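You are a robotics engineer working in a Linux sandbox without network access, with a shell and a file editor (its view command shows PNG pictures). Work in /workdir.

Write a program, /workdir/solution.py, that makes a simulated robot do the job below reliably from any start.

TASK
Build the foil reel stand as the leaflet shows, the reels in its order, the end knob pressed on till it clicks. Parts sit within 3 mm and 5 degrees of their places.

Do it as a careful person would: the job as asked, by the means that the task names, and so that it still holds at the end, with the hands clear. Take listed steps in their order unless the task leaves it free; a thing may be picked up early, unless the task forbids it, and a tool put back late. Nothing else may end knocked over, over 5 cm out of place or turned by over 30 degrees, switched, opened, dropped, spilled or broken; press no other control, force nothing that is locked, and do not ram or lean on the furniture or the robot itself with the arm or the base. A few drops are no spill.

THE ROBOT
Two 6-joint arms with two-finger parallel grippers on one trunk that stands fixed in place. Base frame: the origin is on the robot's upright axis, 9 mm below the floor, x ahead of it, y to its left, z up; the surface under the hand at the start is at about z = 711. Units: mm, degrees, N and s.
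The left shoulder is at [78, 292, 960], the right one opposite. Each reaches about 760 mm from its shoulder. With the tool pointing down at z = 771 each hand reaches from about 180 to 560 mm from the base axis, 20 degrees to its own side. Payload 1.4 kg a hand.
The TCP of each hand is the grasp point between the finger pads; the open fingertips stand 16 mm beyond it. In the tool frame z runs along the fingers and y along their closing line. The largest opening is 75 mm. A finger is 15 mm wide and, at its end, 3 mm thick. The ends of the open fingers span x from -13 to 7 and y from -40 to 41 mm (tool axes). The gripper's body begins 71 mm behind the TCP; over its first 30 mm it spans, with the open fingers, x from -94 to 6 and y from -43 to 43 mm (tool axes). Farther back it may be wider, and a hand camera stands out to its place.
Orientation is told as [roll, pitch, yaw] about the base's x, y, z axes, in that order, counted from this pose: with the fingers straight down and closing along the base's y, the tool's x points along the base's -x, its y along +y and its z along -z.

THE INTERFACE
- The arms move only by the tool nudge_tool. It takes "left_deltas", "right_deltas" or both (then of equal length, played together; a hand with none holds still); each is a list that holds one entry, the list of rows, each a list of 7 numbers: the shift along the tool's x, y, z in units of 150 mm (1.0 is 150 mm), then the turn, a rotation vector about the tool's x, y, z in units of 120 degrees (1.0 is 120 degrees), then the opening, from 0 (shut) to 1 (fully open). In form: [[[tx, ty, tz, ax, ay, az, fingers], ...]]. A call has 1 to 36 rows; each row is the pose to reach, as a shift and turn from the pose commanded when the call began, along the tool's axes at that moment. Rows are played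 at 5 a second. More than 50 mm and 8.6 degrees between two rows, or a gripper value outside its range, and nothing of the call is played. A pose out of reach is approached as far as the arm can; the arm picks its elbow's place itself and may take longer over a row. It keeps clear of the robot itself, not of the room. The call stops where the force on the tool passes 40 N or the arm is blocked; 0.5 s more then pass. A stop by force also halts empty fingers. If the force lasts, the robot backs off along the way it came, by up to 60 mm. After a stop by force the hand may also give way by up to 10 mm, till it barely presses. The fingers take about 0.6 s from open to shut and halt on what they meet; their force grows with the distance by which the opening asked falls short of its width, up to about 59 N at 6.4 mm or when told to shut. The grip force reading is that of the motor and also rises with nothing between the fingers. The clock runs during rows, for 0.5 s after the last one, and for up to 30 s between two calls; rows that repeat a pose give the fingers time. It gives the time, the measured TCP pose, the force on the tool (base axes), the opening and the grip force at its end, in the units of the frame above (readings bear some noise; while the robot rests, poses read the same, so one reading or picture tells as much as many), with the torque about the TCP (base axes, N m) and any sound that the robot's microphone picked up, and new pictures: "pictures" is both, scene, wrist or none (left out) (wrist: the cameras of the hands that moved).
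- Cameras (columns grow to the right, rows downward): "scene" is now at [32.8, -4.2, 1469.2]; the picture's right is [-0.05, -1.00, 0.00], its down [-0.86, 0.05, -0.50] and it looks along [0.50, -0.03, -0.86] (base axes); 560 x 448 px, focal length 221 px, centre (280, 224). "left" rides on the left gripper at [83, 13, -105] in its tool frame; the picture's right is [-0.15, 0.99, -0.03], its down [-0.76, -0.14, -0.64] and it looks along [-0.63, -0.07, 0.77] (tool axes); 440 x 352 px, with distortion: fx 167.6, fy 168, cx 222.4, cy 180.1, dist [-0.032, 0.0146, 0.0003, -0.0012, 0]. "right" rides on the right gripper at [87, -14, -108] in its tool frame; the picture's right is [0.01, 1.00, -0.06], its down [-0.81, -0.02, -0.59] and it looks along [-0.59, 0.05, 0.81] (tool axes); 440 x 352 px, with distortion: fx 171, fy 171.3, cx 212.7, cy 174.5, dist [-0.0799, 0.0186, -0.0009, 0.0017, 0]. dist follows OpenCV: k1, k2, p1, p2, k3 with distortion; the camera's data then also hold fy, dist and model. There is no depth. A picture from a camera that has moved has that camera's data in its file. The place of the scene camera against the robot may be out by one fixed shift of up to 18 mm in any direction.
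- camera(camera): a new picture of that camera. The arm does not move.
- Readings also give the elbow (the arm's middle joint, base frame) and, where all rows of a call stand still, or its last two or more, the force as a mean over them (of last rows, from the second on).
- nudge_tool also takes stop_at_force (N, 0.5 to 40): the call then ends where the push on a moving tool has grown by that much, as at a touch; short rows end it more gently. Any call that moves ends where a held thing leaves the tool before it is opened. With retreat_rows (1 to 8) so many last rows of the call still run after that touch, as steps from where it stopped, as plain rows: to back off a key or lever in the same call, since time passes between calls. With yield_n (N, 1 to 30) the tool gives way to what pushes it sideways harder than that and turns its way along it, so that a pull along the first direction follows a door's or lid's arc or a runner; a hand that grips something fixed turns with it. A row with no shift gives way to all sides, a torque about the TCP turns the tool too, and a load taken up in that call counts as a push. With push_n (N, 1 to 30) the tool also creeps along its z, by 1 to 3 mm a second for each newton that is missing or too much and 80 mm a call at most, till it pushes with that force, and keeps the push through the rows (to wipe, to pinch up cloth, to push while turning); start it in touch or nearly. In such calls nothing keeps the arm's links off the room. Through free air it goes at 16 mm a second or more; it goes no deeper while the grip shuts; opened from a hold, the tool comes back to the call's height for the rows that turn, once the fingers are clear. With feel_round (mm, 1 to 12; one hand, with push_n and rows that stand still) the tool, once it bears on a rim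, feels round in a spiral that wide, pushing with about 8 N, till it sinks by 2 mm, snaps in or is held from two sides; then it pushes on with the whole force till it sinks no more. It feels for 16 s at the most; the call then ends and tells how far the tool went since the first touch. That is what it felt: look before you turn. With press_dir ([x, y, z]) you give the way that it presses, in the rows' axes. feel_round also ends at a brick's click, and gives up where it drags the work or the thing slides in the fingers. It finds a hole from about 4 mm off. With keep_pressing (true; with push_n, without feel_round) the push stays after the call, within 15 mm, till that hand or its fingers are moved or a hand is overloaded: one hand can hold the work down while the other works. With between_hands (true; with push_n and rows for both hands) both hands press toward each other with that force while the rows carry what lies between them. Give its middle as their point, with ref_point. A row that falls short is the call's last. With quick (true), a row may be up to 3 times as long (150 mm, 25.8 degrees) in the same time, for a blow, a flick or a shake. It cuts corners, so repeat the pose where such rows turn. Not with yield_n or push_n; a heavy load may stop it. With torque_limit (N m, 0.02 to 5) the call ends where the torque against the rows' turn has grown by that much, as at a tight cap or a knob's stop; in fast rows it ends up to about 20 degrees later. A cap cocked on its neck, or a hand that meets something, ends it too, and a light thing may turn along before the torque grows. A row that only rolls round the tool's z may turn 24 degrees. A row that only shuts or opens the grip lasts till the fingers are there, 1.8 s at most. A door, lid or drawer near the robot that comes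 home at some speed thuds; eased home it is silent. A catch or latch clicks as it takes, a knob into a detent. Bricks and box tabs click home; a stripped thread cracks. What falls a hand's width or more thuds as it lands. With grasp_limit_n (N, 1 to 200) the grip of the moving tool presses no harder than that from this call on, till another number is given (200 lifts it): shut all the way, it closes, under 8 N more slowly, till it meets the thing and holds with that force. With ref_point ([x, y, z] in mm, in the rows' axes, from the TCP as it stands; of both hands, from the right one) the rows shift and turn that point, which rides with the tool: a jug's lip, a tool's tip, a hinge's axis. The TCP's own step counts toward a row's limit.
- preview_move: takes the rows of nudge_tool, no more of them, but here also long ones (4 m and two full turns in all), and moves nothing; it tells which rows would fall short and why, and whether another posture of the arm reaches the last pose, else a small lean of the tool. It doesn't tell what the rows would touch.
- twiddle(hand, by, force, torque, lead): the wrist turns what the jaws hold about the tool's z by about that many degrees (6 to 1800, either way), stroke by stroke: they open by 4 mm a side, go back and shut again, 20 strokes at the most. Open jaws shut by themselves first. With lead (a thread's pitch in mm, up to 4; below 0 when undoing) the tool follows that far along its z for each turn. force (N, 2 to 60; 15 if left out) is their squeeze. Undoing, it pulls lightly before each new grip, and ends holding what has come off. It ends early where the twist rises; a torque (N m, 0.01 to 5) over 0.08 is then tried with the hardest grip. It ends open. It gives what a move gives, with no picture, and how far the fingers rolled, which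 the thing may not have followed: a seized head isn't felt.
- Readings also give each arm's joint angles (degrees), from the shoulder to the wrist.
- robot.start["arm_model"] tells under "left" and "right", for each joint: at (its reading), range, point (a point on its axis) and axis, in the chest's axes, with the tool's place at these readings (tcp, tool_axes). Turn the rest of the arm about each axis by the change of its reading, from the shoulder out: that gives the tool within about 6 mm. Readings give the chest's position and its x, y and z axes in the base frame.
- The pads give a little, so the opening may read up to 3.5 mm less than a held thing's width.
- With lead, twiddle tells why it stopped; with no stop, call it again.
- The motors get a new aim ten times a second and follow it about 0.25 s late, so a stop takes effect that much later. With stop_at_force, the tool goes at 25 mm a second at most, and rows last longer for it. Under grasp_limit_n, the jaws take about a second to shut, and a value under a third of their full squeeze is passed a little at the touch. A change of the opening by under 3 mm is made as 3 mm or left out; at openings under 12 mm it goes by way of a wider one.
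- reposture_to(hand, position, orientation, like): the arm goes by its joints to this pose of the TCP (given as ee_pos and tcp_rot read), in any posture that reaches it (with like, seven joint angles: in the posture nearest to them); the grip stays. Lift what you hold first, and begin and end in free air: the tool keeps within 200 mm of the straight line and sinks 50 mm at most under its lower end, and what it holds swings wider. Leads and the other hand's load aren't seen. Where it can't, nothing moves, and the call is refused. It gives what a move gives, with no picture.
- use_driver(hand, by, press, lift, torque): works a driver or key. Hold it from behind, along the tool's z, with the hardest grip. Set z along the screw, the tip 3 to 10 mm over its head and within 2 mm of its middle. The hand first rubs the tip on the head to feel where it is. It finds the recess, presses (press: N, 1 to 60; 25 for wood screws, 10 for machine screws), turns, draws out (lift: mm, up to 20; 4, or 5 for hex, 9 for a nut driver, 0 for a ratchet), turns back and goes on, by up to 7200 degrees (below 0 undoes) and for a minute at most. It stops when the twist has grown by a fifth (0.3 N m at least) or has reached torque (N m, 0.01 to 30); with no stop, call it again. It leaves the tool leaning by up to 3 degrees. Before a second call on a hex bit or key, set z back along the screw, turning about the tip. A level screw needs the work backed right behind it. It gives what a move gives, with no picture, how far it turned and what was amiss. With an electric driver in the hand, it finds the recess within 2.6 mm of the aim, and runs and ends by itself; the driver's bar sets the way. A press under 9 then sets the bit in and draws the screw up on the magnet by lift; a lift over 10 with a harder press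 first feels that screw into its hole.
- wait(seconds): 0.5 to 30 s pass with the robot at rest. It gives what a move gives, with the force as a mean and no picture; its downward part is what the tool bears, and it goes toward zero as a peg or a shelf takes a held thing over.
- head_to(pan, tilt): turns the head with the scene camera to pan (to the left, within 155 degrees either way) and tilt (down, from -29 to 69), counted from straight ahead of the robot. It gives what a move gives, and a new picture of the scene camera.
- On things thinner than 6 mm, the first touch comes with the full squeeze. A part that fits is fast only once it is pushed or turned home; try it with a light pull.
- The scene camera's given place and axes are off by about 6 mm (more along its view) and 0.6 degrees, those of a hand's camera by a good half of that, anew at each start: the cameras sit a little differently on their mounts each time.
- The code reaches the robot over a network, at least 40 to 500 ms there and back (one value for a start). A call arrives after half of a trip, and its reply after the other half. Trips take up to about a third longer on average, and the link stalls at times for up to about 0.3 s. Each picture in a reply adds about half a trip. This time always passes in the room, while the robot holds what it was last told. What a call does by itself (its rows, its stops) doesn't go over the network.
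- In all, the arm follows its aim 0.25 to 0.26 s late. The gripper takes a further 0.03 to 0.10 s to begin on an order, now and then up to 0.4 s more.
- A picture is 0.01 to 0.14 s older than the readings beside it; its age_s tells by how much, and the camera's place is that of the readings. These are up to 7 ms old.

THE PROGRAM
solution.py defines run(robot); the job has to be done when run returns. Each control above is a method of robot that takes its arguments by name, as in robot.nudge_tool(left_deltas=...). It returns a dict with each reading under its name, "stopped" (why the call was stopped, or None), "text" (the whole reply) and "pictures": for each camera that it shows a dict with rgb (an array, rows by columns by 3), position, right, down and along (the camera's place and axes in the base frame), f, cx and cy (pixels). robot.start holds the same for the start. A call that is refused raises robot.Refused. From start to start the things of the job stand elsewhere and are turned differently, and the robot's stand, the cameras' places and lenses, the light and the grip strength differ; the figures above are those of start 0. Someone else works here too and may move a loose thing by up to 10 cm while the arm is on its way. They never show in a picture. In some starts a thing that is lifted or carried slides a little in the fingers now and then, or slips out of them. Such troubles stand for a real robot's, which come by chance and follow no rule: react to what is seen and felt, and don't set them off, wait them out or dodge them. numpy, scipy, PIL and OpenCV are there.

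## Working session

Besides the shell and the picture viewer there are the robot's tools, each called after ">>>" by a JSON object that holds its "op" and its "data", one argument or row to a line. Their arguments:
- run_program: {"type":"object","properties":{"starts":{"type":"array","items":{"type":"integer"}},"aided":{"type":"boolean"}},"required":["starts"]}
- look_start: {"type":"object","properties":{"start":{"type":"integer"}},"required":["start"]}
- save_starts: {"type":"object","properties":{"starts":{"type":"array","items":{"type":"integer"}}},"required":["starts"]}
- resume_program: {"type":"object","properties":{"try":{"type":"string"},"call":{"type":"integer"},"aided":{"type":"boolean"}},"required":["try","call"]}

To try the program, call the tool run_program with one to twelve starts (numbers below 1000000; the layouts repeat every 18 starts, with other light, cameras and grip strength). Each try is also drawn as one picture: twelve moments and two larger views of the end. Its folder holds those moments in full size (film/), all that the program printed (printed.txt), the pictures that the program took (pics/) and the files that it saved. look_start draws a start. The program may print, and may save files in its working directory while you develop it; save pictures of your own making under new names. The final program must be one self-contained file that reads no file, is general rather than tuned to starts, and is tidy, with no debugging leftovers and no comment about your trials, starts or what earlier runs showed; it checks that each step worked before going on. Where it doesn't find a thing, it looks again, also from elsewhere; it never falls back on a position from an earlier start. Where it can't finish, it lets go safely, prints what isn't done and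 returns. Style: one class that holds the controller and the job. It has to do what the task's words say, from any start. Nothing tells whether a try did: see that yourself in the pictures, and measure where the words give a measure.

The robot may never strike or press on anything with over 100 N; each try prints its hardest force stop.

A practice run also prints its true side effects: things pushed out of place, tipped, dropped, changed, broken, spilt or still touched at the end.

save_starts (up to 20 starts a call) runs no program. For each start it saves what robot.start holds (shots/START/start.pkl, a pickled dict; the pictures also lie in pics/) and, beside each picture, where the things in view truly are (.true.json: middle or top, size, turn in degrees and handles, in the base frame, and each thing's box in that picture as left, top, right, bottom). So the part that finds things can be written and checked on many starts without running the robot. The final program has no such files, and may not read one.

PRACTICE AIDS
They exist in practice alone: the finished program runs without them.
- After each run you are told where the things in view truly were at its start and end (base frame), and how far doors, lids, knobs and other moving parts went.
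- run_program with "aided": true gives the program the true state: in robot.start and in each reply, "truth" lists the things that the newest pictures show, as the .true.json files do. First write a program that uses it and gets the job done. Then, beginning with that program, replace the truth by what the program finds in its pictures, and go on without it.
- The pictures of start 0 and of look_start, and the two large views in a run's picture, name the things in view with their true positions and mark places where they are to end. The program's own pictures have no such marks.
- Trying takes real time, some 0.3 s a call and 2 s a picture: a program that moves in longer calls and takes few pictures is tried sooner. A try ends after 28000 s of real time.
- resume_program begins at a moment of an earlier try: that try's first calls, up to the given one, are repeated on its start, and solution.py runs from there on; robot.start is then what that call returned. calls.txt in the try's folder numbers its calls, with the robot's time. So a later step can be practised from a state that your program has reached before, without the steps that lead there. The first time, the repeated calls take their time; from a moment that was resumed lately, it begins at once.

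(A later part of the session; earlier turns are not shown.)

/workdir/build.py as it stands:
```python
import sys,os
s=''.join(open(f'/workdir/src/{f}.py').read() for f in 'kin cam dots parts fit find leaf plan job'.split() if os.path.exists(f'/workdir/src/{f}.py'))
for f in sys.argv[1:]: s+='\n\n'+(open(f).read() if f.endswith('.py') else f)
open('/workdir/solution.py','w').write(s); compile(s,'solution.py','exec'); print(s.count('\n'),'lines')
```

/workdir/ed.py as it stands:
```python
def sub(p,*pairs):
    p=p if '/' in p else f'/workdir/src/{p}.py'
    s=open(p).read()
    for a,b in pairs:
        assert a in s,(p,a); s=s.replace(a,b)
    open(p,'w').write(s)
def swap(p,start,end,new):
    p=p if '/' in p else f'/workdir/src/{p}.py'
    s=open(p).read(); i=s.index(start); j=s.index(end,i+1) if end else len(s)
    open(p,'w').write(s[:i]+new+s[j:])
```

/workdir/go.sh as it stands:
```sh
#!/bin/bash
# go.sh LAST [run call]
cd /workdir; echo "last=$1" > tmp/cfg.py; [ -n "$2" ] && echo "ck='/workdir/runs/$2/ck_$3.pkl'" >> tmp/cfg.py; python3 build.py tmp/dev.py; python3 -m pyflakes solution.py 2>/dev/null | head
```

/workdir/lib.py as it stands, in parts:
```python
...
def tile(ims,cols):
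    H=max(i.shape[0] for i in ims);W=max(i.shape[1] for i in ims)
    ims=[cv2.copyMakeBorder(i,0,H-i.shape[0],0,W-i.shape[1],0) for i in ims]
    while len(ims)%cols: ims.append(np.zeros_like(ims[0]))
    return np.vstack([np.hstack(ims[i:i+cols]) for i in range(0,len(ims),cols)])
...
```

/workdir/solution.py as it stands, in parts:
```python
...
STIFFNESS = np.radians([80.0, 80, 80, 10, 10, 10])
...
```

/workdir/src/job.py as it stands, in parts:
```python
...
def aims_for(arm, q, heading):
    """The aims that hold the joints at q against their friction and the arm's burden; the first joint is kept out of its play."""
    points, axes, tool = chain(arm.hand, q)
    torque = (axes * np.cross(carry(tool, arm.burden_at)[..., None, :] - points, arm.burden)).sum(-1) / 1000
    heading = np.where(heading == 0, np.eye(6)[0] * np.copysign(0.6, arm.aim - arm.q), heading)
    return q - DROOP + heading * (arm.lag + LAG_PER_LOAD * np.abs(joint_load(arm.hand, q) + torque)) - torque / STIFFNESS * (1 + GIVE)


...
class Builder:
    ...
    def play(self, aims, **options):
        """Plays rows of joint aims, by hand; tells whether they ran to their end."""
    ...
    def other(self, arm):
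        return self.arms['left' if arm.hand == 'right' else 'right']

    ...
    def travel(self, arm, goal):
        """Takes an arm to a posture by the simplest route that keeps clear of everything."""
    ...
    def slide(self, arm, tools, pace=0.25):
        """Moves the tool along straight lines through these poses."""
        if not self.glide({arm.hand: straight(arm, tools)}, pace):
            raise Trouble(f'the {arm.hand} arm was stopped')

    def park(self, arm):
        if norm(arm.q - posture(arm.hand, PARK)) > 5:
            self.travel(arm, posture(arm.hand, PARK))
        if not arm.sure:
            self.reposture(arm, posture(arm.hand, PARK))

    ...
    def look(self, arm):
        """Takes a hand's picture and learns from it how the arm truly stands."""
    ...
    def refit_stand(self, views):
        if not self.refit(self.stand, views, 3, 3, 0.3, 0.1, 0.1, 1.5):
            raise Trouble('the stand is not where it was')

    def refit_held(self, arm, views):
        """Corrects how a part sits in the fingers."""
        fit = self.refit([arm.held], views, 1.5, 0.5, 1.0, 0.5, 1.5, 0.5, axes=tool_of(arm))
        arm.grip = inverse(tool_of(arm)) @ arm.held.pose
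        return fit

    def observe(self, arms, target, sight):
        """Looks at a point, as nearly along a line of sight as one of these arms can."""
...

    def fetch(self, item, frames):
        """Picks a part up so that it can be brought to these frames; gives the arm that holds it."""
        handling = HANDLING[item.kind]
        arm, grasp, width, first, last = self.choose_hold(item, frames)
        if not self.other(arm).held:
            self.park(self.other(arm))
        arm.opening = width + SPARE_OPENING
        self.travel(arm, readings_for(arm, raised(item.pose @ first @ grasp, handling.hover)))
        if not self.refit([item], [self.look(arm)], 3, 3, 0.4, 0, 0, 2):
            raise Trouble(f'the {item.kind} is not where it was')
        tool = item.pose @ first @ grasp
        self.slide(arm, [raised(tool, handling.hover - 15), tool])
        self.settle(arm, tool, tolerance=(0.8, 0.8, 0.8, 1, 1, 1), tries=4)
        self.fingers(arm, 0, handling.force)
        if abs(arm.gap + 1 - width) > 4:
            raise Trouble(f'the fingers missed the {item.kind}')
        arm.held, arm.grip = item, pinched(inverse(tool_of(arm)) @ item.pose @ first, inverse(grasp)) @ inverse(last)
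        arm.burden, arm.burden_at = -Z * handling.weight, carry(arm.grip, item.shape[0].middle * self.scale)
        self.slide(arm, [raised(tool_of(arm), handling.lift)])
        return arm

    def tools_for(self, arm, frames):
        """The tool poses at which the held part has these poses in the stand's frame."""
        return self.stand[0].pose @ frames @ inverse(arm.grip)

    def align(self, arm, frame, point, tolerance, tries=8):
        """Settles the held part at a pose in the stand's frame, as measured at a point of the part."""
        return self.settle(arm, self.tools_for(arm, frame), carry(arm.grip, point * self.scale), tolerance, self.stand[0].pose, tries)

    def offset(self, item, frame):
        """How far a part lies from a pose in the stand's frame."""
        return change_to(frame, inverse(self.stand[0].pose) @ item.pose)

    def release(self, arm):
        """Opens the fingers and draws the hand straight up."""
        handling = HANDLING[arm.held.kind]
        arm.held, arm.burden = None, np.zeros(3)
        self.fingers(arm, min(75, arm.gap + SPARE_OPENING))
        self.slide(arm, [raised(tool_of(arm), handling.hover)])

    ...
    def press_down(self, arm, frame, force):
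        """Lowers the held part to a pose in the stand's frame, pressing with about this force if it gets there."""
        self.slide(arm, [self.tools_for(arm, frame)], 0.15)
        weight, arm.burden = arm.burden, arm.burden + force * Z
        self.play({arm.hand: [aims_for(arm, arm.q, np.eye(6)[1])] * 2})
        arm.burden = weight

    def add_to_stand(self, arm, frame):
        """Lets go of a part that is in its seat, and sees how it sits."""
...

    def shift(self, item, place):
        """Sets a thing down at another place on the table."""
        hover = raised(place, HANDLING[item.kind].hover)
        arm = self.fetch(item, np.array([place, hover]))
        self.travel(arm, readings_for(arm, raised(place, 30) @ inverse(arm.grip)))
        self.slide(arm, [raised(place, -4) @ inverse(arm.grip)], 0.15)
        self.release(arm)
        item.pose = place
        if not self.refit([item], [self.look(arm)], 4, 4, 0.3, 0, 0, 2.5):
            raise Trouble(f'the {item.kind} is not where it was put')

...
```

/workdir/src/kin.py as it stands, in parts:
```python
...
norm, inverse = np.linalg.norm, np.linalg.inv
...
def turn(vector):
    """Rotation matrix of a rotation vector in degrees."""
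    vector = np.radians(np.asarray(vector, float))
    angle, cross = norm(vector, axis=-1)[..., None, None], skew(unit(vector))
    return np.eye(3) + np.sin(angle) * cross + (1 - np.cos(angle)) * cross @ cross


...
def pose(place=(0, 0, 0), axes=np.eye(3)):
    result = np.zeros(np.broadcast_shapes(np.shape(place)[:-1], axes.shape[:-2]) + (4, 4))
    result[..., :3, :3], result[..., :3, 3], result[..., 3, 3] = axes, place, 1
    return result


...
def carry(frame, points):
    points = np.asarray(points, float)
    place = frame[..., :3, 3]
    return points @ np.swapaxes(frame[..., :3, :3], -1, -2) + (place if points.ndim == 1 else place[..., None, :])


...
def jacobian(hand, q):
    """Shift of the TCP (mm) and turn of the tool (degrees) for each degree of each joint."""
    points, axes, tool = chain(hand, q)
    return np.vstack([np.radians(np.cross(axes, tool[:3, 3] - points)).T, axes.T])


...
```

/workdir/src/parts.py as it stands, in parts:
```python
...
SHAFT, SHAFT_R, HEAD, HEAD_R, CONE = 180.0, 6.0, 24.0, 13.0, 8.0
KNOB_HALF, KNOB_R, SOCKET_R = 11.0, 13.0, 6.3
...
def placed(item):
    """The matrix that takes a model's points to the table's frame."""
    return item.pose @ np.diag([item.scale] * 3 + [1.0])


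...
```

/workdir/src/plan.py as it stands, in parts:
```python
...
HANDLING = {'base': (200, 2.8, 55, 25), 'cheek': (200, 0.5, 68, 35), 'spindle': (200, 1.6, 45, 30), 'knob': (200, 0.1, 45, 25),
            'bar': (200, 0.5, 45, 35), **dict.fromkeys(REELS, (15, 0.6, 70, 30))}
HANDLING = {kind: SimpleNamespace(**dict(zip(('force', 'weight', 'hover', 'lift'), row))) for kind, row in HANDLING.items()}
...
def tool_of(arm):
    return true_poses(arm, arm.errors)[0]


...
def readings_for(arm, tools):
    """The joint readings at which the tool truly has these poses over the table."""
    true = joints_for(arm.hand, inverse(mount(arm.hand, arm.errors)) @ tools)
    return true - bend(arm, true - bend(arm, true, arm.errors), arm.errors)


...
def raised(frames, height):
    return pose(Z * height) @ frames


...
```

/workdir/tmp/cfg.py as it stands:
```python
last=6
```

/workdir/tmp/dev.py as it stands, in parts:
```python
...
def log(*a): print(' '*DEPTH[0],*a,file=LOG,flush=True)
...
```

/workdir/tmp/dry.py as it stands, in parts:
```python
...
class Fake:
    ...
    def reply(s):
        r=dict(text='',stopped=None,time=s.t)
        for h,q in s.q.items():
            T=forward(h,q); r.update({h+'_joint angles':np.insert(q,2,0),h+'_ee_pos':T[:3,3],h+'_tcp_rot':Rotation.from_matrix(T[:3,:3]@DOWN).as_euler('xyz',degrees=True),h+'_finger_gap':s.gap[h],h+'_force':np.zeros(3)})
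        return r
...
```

View /workdir/tmp/a.png

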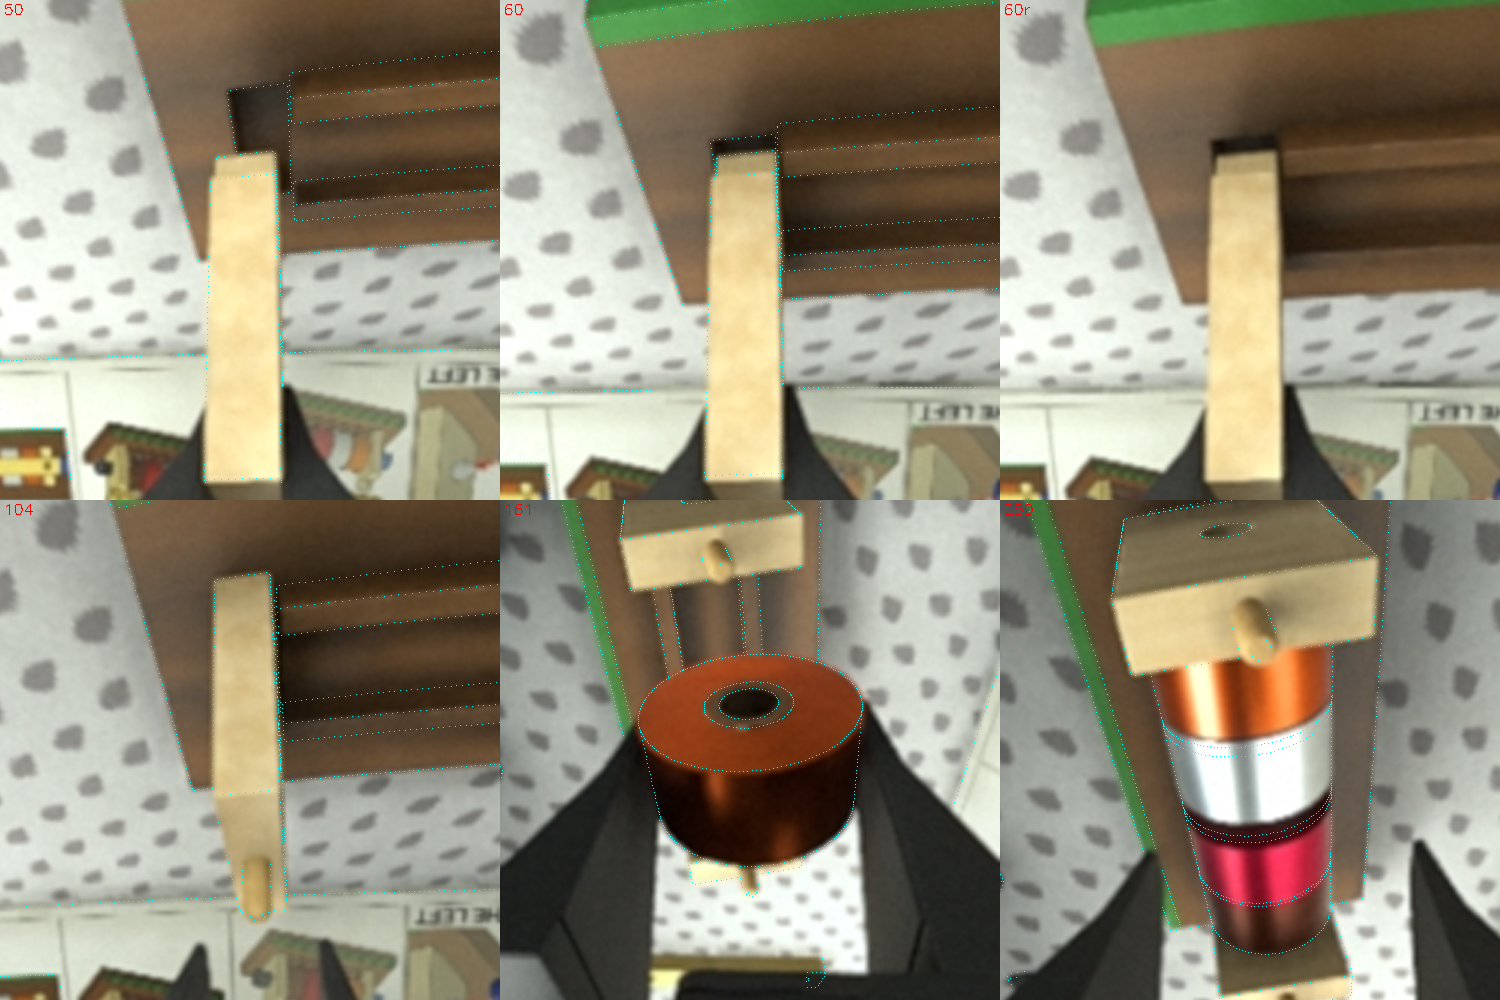

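```bash
cd /workdir && python3 - <<'E'
from ed import *
sub('job',('''    def fetch(self, item, frames):
        """Picks a part up so that it can be brought to these frames; gives the arm that holds it."""''','''    def grasp(self, item, frames):
        """Takes hold of a part so that it can be brought to these frames; gives the arm that holds it."""'''),
('''        self.slide(arm, [raised(tool_of(arm), handling.lift)])
        return arm
''','''        return arm

    def fetch(self, item, frames):
        arm = self.grasp(item, frames)
        self.slide(arm, [raised(tool_of(arm), HANDLING[item.kind].lift)])
        return arm
'''),
('''    def shift(self''','''    def push(self, arm, frame, way, limit, stride=12):
        """Pushes the held part along a way, in the stand's frame, to a pose; gives what is left when the force reaches its limit."""
        weight, force, along = arm.burden, 0.0, self.stand[0].pose[:3, :3] @ way
        for _ in range(40):
            left = -self.offset(arm.held, frame)[:3] @ way
            if left < 1 or force >= limit:
                break
            wanted = max(0, left - stride)
            self.slide(arm, [self.tools_for(arm, pose(-way * wanted) @ frame)], 0.15)
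            softness = (np.degrees(along @ jacobian(arm.hand, arm.q)[:3]) ** 2 / np.degrees(STIFFNESS)).sum() / 1000
            force = max(0, force + 0.6 * (-self.offset(arm.held, frame)[:3] @ way - wanted) / softness)
            arm.burden = weight - min(force, limit) * along
        arm.burden = weight
        return left

    def set_spindle(self, item, frames):
        arm = self.fetch(item, self.stand[0].pose @ frames)
        low = pose(-Z * 0.5, turn(-Y * 0.3))
        self.travel(arm, readings_for(arm, self.tools_for(arm, frames[-1])))
        views = [self.look(arm)] + self.observe([self.other(arm)], carry(placed(item), -X * (SHAFT - 20)), self.stand[0].pose[:3, :3] @ (0.2, 1, -0.5))
        self.refit_stand(views)
        self.refit_held(arm, views)
        self.park(self.other(arm))
        self.align(arm, pose(-X * 15) @ frames[-1] @ low, -X * SHAFT, (2, 0.7, 0.7, 9, 0.4, 0.4))
        left = self.push(arm, frames[0] @ low, -X, 5)
        self.add_to_stand(arm, pose(X * left) @ frames[0])

    def set_knob(self, item, frames):
        arm, spindle = self.fetch(item, self.stand[0].pose @ frames), self.things['spindle']
        self.travel(arm, readings_for(arm, self.tools_for(arm, frames[-1])))
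        backer = self.grasp(spindle, spindle.pose[None])
        backer.held, backer.burden = None, 0 * Z
        views = [self.look(arm)]
        self.refit_held(arm, views)
        self.refit_stand(views)
        self.slide(arm, [self.tools_for(arm, frames[1])])
        self.align(arm, pose(X * 8) @ frames[1], X * KNOB_HALF, (2, 0.5, 0.5, 9, 0.6, 0.6))
        self.push(arm, frames[0], X, 3)
        along, clicks = self.stand[0].pose[:3, 0], self.clicks
        starts = {one.hand: one.q for one in (arm, backer)}
        backer.burden_at = carry(inverse(tool_of(backer)), spindle.pose[:3, 3])

        def squeeze(forces):
            aims = {}
            for one, sign in ((arm, -1), (backer, 1)):
                one.burden = sign * np.multiply.outer(forces, along)[:, None]
                aims[one.hand] = aims_for(one, np.tile(starts[one.hand], (len(forces), 1)), np.full(6, 1e-6))
                one.burden = 0 * Z
            return self.play(aims)

        for force in range(4, 35, 2):
            ok = squeeze(force - np.array([1, 0, 0]))
            log(force, [(h, a.q - starts[h], self.reply[h + '_force']) for h, a in self.arms.items()], (tool_of(backer) - tool_of(arm))[:3, 3] @ along)
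            if self.clicks > clicks or not ok:
                break
        if ok:
            squeeze(np.linspace(force, 0, 14))
        backer.held = spindle
        self.release(backer)
        self.add_to_stand(arm, frames[0])

    def set_bar(self, item, frames):
        arm = self.fetch(item, self.stand[0].pose @ frames)
        self.travel(arm, readings_for(arm, self.tools_for(arm, frames[-1])))
        views = [self.look(arm)]
        self.refit_held(arm, views)
        self.refit_stand(views)
        self.slide(arm, [self.tools_for(arm, raised(frames[1], 2))])
        self.align(arm, frames[1], 0 * Z, (0.5, 0.5, 1, 1, 0.5, 0.3))
        self.press_down(arm, frames[0], 4)
        self.offset(item, frames[0])
        self.add_to_stand(arm, frames[0])

    def shift(self'''))
E
./go.sh 7
```

```text
1662 lines
```

>>> {"op": "run_program", "data": {
  "starts": [17]
}}

```text
start 17: the program ran to its end; ended at 476 s after 304 calls; force stops 0; side effects: none; picture: runs/019_start17/film.png
truly, at the start (base frame, mm): reel stand base middle [499.0, -58.0, 707.0], turned -80.0 degrees; stand cheek middle [466.0, 203.0, 750.0], turned -90.0 degrees; stand cheek middle [468.0, 136.0, 750.0], turned -92.0 degrees; copper foil reel middle [312.0, 118.0, 726.0], turned -114.0 degrees; silver foil reel middle [311.0, 242.0, 726.0], turned 85.0 degrees; red foil reel middle [312.0, 56.0, 726.0], turned -114.0 degrees; dark foil reel middle [311.0, 180.0, 726.0], turned -118.0 degrees; steel spindle middle [285.0, -280.0, 713.0], turned -1.0 degrees; top bar middle [417.0, -330.0, 701.0], turned -16.0 degrees; blue end knob middle [283.0, -77.0, 709.0], turned -90.0 degrees; leaflet middle [692.0, -127.0, 834.0], turned -92.0 degrees
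truly, at the end (base frame, mm): reel stand base middle [426.0, -11.0, 707.0], turned -89.0 degrees; stand cheek middle [424.0, 63.0, 751.0], turned -89.0 degrees; stand cheek middle [428.0, -81.0, 750.0], turned -89.0 degrees; copper foil reel middle [425.0, 38.0, 743.0], turned -6.0 degrees; silver foil reel middle [426.0, 9.0, 743.0], turned 0.0 degrees; red foil reel middle [427.0, -20.0, 744.0], turned -170.0 degrees; dark foil reel middle [427.0, -49.0, 744.0], turned -176.0 degrees; steel spindle middle [427.0, -40.0, 745.0], turned 160.0 degrees; top bar middle [417.0, -330.0, 701.0], turned -16.0 degrees; blue end knob middle [283.0, -77.0, 709.0], turned -90.0 degrees; leaflet middle [692.0, -127.0, 834.0], turned -92.0 degrees
failed
```

```bash
cd /workdir && ./lg | tail -n +9 | uniq
```

```text
 == CK 30 base t 72.7
 32 fit base 1.00/328 [0 0.2 0.6 0 0 0 ]
 33 slide [2 -1.7 -1.6 -0.1 -0.2 0.1]
 35 settle [1.5 2.2 1.6 0.2 -0.1 -0.1] 2 ->0.8
 36 fingers right 0 45.6 53.1 [0.5 0.2 0.1]
 39 slide [1.9 -2.3 4.4 -0.2 -0.1 -0.2]
 40 fingers right 60.6 60.7 0.1 [2.5 2.3 0.6]
 42 fit base 1.00/321 [1.2 -2.5 0.9 0 0 -0.1]
 == CK 42 cheek 1 t 93.9
 45 fit cheek 0.98/101 [0.3 0.1 0.4 0 0 -0.1]
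 50 settle [1.2 0.5 -0.5 -0.3 -0.1 0 ] 4 ->2.0
 51 fingers left 0 14.5 53.0 [0 0.3 0.1]
 54 fit cheek 0.99/70 [-2.7 -0.1 1.9 -0.1 -1.2 -0.2]
 54 fit base 0.95/208 [0.3 0 -0.7 -0.1 0 0.1]
 56 settle [1.4 0.6 0.7 0.1 -0.1 -0.2] 1 ->0.9
 57 fit cheek 0.98/71 [-0.1 0 0.7 0 -0.3 -0.1]
 57 fit base 0.95/257 [0.1 0.2 -0.3 0 0 0 ]
 66 settle [-1 0.2 -1.4 0.3 0.4 -0.2] 9 ->0.9
 67 offset cheek [0.4 0.5 0.5 0.2 -0.3 -0.2]
 69 fit cheek 0.96/74 [-0.1 0.1 -0.6 0 0.1 -0.2]
 69 fit base 0.96/224 [-0.1 0.1 0 0 0 0.1]
 72 settle [0.6 -1.6 1.7 -0.3 -0.1 0.1] 2 ->1.1
 73 fit cheek 0.95/73 [0 0 0.4 -0.1 0 -0.2]
 73 fit base 0.96/258 [-0.1 -0.1 0 0 0 -0.1]
 74 settle [-0.5 0.4 -0.8 0.2 0 -0.2] 1 ->0.9
 75 offset cheek [0.9 0.5 1.1 0 -0.1 0.1]
 77 fit cheek 0.96/70 [0 0 -0.3 0.1 0.2 0 ]
 77 fit base 0.97/223 [0.2 0.1 0 0 0 0.1]
 80 settle [-0.3 -0.8 1.3 0 -0.2 -0.1] 2 ->0.8
 81 fit cheek 0.98/72 [0 0 0.5 -0.1 -0.3 -0.1]
 81 fit base 0.96/249 [-0.2 -0.1 0.1 0 0 0 ]
 91 settle [-1.2 0.8 -2 0.3 0.3 -0.1] 10 ->0.9
 92 offset cheek [0.6 0.2 1 0.1 -0.1 -0.2]
 94 fit cheek 0.95/70 [-0.1 -0.1 -0.5 0.3 0.3 0.1]
 94 fit base 0.96/220 [-0.1 0 -0.1 0 0 0 ]
 102 settle [-1.4 -0.7 1.6 -0.1 -0.1 -0.5] 7 ->0.8
 103 fit cheek 0.98/74 [-0.1 0 0.4 -0.1 -0.2 0 ]
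 103 fit base 0.96/248 [-0.3 -0.1 0.1 0 0 -0.1]
 108 settle [-1 1.8 -2.1 0.3 0.5 -0.3] 5 ->0.8
 109 offset cheek [-0.5 1.2 -6.6 0.3 0.3 0.4]
 111 offset cheek [0.9 0.6 1.4 0.4 0.3 -0.4]
 112 fingers left 29.5 29.5 0.1 [-1.1 1.4 -4 ]
 114 fit base 0.99/145 [0.8 -1.4 0.1 0 0 0 ]
 114 fit cheek 0.99/67 [-0.4 0 0.6 -0.1 0 -0.3]
 == CK 114 cheek 2 t 187.7
 116 fit cheek 1.00/49 [-0.1 0 0.2 0 0 0.3]
 118 settle [0 -2.7 0.5 -0.3 0 -0.1] 1 ->1.0
 119 fingers left 0 14.6 52.9 [-0.1 0 -0.1]
 122 fit cheek 0.96/46 [-2.3 0.2 -0.5 -0.2 -0.7 0.2]
 122 fit base 0.92/386 [-0.3 -0.5 0.3 0.1 0 -0.2]
 123 slide [0.7 -1.8 6.2 -0.7 0.3 -0.1]
 135 settle [1.8 0.7 -6.2 -0.3 -0.7 0.1] 12 ->8.3
 136 fit cheek 0.94/46 [0.2 -0.1 -0.2 0.1 -0.1 0 ]
 136 fit base 0.91/411 [-0.4 0.9 -0.1 0.1 0 0 ]
 148 settle [2.9 2.6 -8.1 -0.1 -0.4 0.3] 12 ->22.6
 149 offset cheek [8.6 7.4 10.9 0.9 -0.6 -0.1]
 150 slide [1.1 -0.7 3.9 0.3 -0.2 0 ]
 151 fit cheek 0.87/57 [0 0 0 0.1 -0.1 -0.2]
 151 fit base 0.91/394 [0.2 0.2 0.1 0 0 -0.2]
 155 settle [1.7 0.3 -0.2 -0.3 -0.3 0.2] 3 ->0.8
 156 fit cheek 0.84/56 [0.1 0.1 0 -0.1 -0.1 -0.1]
 156 fit base 0.91/431 [-0.2 -0.2 -0.1 0 0 0 ]
 168 settle [-1.7 1.2 -1.8 0 0.3 -0.2] 12 ->5.6
 169 offset cheek [1.4 2.1 1.3 0.3 -0.1 0.3]
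 171 fit cheek 0.84/55 [-0.2 0 0 0.1 -0.1 -0.1]
 171 fit base 0.91/386 [0.5 0.2 0 0 0 0 ]
 174 settle [0.5 -1 1 -0.4 -0.3 0.1] 2 ->0.8
 175 fit cheek 0.82/55 [0.1 0 -0.1 0 0 -0.1]
 175 fit base 0.91/426 [0 -0.2 -0.1 0 0 0 ]
 180 settle [-0.8 0.8 -1.5 -0.1 0 -0.1] 5 ->0.6
 181 offset cheek [-0.1 -0.5 -4.8 -0.5 0.4 -0.1]
 183 offset cheek [-0.3 0.3 1.7 -0.2 0.2 0 ]
 184 fingers left 29.6 29.6 0.0 [-0.1 0.3 -0.4]
 186 fit base 0.93/331 [0.2 0.6 0 0 0 0 ]
 186 fit cheek 1.00/51 [-0.3 -0.2 0.1 -0.2 0.2 0.3]
 == CK 186 copper t 277.9
 188 fit copper 0.77/106 [0.2 0.1 -0.4 0 0 -0.4]
 190 settle [0.6 -1.1 0.9 -0.4 -0.2 -0.1] 1 ->0.7
 191 fingers left 0 53.4 14.6 [0.2 0 -0.1]
 194 fit copper 0.83/168 [-0.9 0.1 0.8 0 -0.1 0.2]
 194 fit base 0.95/221 [0 -0.1 0.4 0 0 0.2]
 201 settle [0.7 -0.2 1.5 -0.3 -0.2 0.3] 6 ->0.3
 203 settle [1.2 6.6 0 0.1 -0.1 0 ] 1 ->0.9
 205 fingers left 68.4 68.4 0.0 [0.3 -0.7 -0.2]
 207 fit base 0.85/353 [0.3 0.4 -0.1 0 -0.1 -0.1]
 207 fit copper 0.68/43 [0.4 -0.4 -0.8 0 0.4 -1 ]
 == CK 207 dark t 310.2
 210 fit dark 0.96/167 [-1.2 -0.2 -0.3 0 0 0.5]
 215 settle [0.5 0.3 2.3 0.3 0 0 ] 4 ->6.4
 216 fingers right 0 53.4 13.5 [-0.1 1 0.1]
 219 fit dark 0.74/160 [-0.7 0.3 -1.7 0 -0.9 0 ]
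 219 fit base 0.98/296 [0.3 -0.4 0.6 -0.2 0.3 0 ]
 220 settle [1 0.2 0.4 -0.2 0 0.1] 0 ->0.6
 223 settle [0.3 -6.7 -1.8 0 -0.1 0.1] 2 ->0.6
 224 slide [-1 0.6 3.1 -0.1 0.1 0.1]
 225 fingers right 68.4 68.4 0.1 [-0.8 -0.5 1.4]
 227 fit base 0.95/471 [-0.2 0.3 0.3 0 0.3 0 ]
 227 fit dark None
 == CK 227 red t 347.2
 229 fit red 1.00/157 [-0.5 0.1 -0.9 0 0 0.3]
 232 settle [1.6 -1.2 -0.1 -0.2 -0.1 0.3] 2 ->0.2
 233 fingers right 0 53.4 14.3 [0.7 0.2 0.2]
 236 fit red 0.96/176 [-1.5 0.4 -1 0 -0.5 0.1]
 236 fit base 0.98/294 [0.1 0 0.3 0 0.1 -0.1]
 239 settle [1.9 -1.3 1.4 -0.1 -0.4 -0.4] 2 ->0.4
 242 settle [-0.3 -5.2 -1.3 0 -0.2 0 ] 2 ->1.1
 244 fingers right 68.4 68.3 0.1 [-0.2 0.5 0 ]
 246 fit base 0.92/499 [0.4 0.1 -0.1 0 -0.1 0.1]
 246 fit red 0.88/79 [0.8 -0.1 -2.7 0 -1.4 0.4]
 == CK 246 silver t 376.2
 249 fit silver 0.86/110 [0 0 -0.3 0 0 0.1]
 252 settle [-0.9 0.7 -0.5 0 0 0.4] 2 ->0.7
 253 fingers left 0 53.4 15.0 [0.6 -0.4 0.1]
 256 fit silver 0.76/141 [-0.7 0.1 -0.2 0 -0.3 -0.2]
 256 fit base 0.75/325 [-2 -0.2 -0.4 0.1 -0.1 0 ]
 257 settle [-0.2 -0.2 -1 0 -0.2 0 ] 0 ->0.5
 258 slide [4.6 4 4.6 0.6 -1 -0.1]
 266 settle [-3.9 4.7 -6.4 1 0.6 0.1] 8 ->10.3
 267 slide [4.7 2.7 4.4 0.6 -1 0 ]
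 268 fingers left 68.4 68.4 0.1 [-1.2 1.3 -1 ]
 270 fit base 0.74/430 [0.4 0.1 -0.2 0.1 -0.2 0 ]
 270 fit silver 0.98/56 [-4.9 0.3 0.3 0 -0.3 -0.3]
 == CK 270 spindle t 417.6
 273 fit spindle 0.82/163 [0.8 -0.1 0.1 0 0 0.1]
 275 settle [-1.5 0.3 0.8 0 0.5 -0.1] 1 ->1.1
 276 fingers right 0 24.1 53.5 [0.1 -0.1 0.1]
 281 fit base 0.67/219 [-0.1 -1.4 -1.2 0 0.3 0.4]
 281 fit spindle 0.76/114 [1.2 -0.7 1.7 -0.3 -0.1 0.5]
 283 settle [-2.4 13.7 -3.9 0 0.7 1.6] 1 ->1.1
 283 offset spindle [175.3 0.9 -0.3 0 0.2 0.3]
 284 offset spindle [164.9 -0.3 0.4 -0.5 0.1 -0.3]
 285 offset spindle [151 0.5 0.9 -0.4 0.7 -0.5]
 286 offset spindle [139.5 0.7 1.5 0 0.6 -0.5]
 287 offset spindle [128.9 1.3 1.4 -0.1 0.4 -0.5]
 288 offset spindle [117.5 0.9 1.9 -0.2 0.5 -0.5]
 289 slide [1.9 1.1 2.7 0 0.5 -0.7]
 289 offset spindle [107.4 1.3 2.9 0 0.5 -0.7]
 290 offset spindle [96 0.8 0.5 -0.5 0.6 -0.8]
 291 offset spindle [83.9 1.4 2.4 0.2 0.4 -0.6]
 292 offset spindle [73.4 1.3 0.8 -0.3 0.6 -1 ]
 293 slide [0.1 2.3 2.4 0 0.5 -0.4]
 293 offset spindle [61.5 2.4 2.6 0 0.5 -0.4]
 294 slide [-1.7 1.8 2.8 0 0.5 -0.2]
 294 offset spindle [47.7 1.8 2.9 0 0.5 -0.2]
 295 offset spindle [35.5 2.2 1.7 0.1 0.9 -0.5]
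 296 offset spindle [24.9 1.6 1.7 0.2 1 -0.6]
 297 offset spindle [14.1 1.1 1 -0.3 0.9 -0.7]
 298 slide [0.8 2.6 1.8 0.3 0.7 -0.4]
 298 offset spindle [2.9 2.8 2 0.3 0.7 -0.4]
 299 slide [1.8 2.4 1.2 0.2 0.7 -0.5]
 299 offset spindle [1.7 2.6 1.5 0.2 0.7 -0.5]
 300 slide [1.3 2.5 1.2 0.2 0.7 -0.4]
 300 offset spindle [1.2 2.6 1.4 0.2 0.7 -0.4]
 301 slide [0.9 3 1.4 0.3 0.7 -0.4]
 301 offset spindle [0.8 3.2 1.6 0.3 0.7 -0.4]
 302 fingers right 39.1 39.0 0.1 [-1.6 2.1 -0.2]
 304 fit base None
 t']+1)): b.do_step(k)
 ~~~~~~~~~^^^
 File "solution.py", line 1649, in do_step
 s.checkpoint(s.steps[k][0],k=k); return super().do_step(k)
 ~~~~~~~~~~~~~~~^^^
 File "solution.py", line 1598, in do_step
 getattr(self, 'set_reel' if item.kind in REELS else 'set_' + item.kind)(item, frames)
 ~~~~~~~~~~~~~~~~~~~~~~~~~~~~~~~~~~~~~~~~~~~~~~~~~~~~~~~~~~~~~~~~~~~~~~~^^^^^^^^^^^^^^
 File "solution.py", line 1499, in set_spindle
 self.add_to_stand(arm, pose(X * left) @ frames[0])
 ~~~~~~~~~~~~~~~~~^^^^^^^^^^^^^^^^^^^^^^^^^^^^^^^^^
 File "solution.py", line 1423, in add_to_stand
 self.refit_stand(views)
 ~~~~~~~~~~~~~~~~^^^^^^^
 File "solution.py", line 1334, in refit_stand
 raise Trouble('the stand is not where it was')
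<run_path>.Trouble: the stand is not where it was
```

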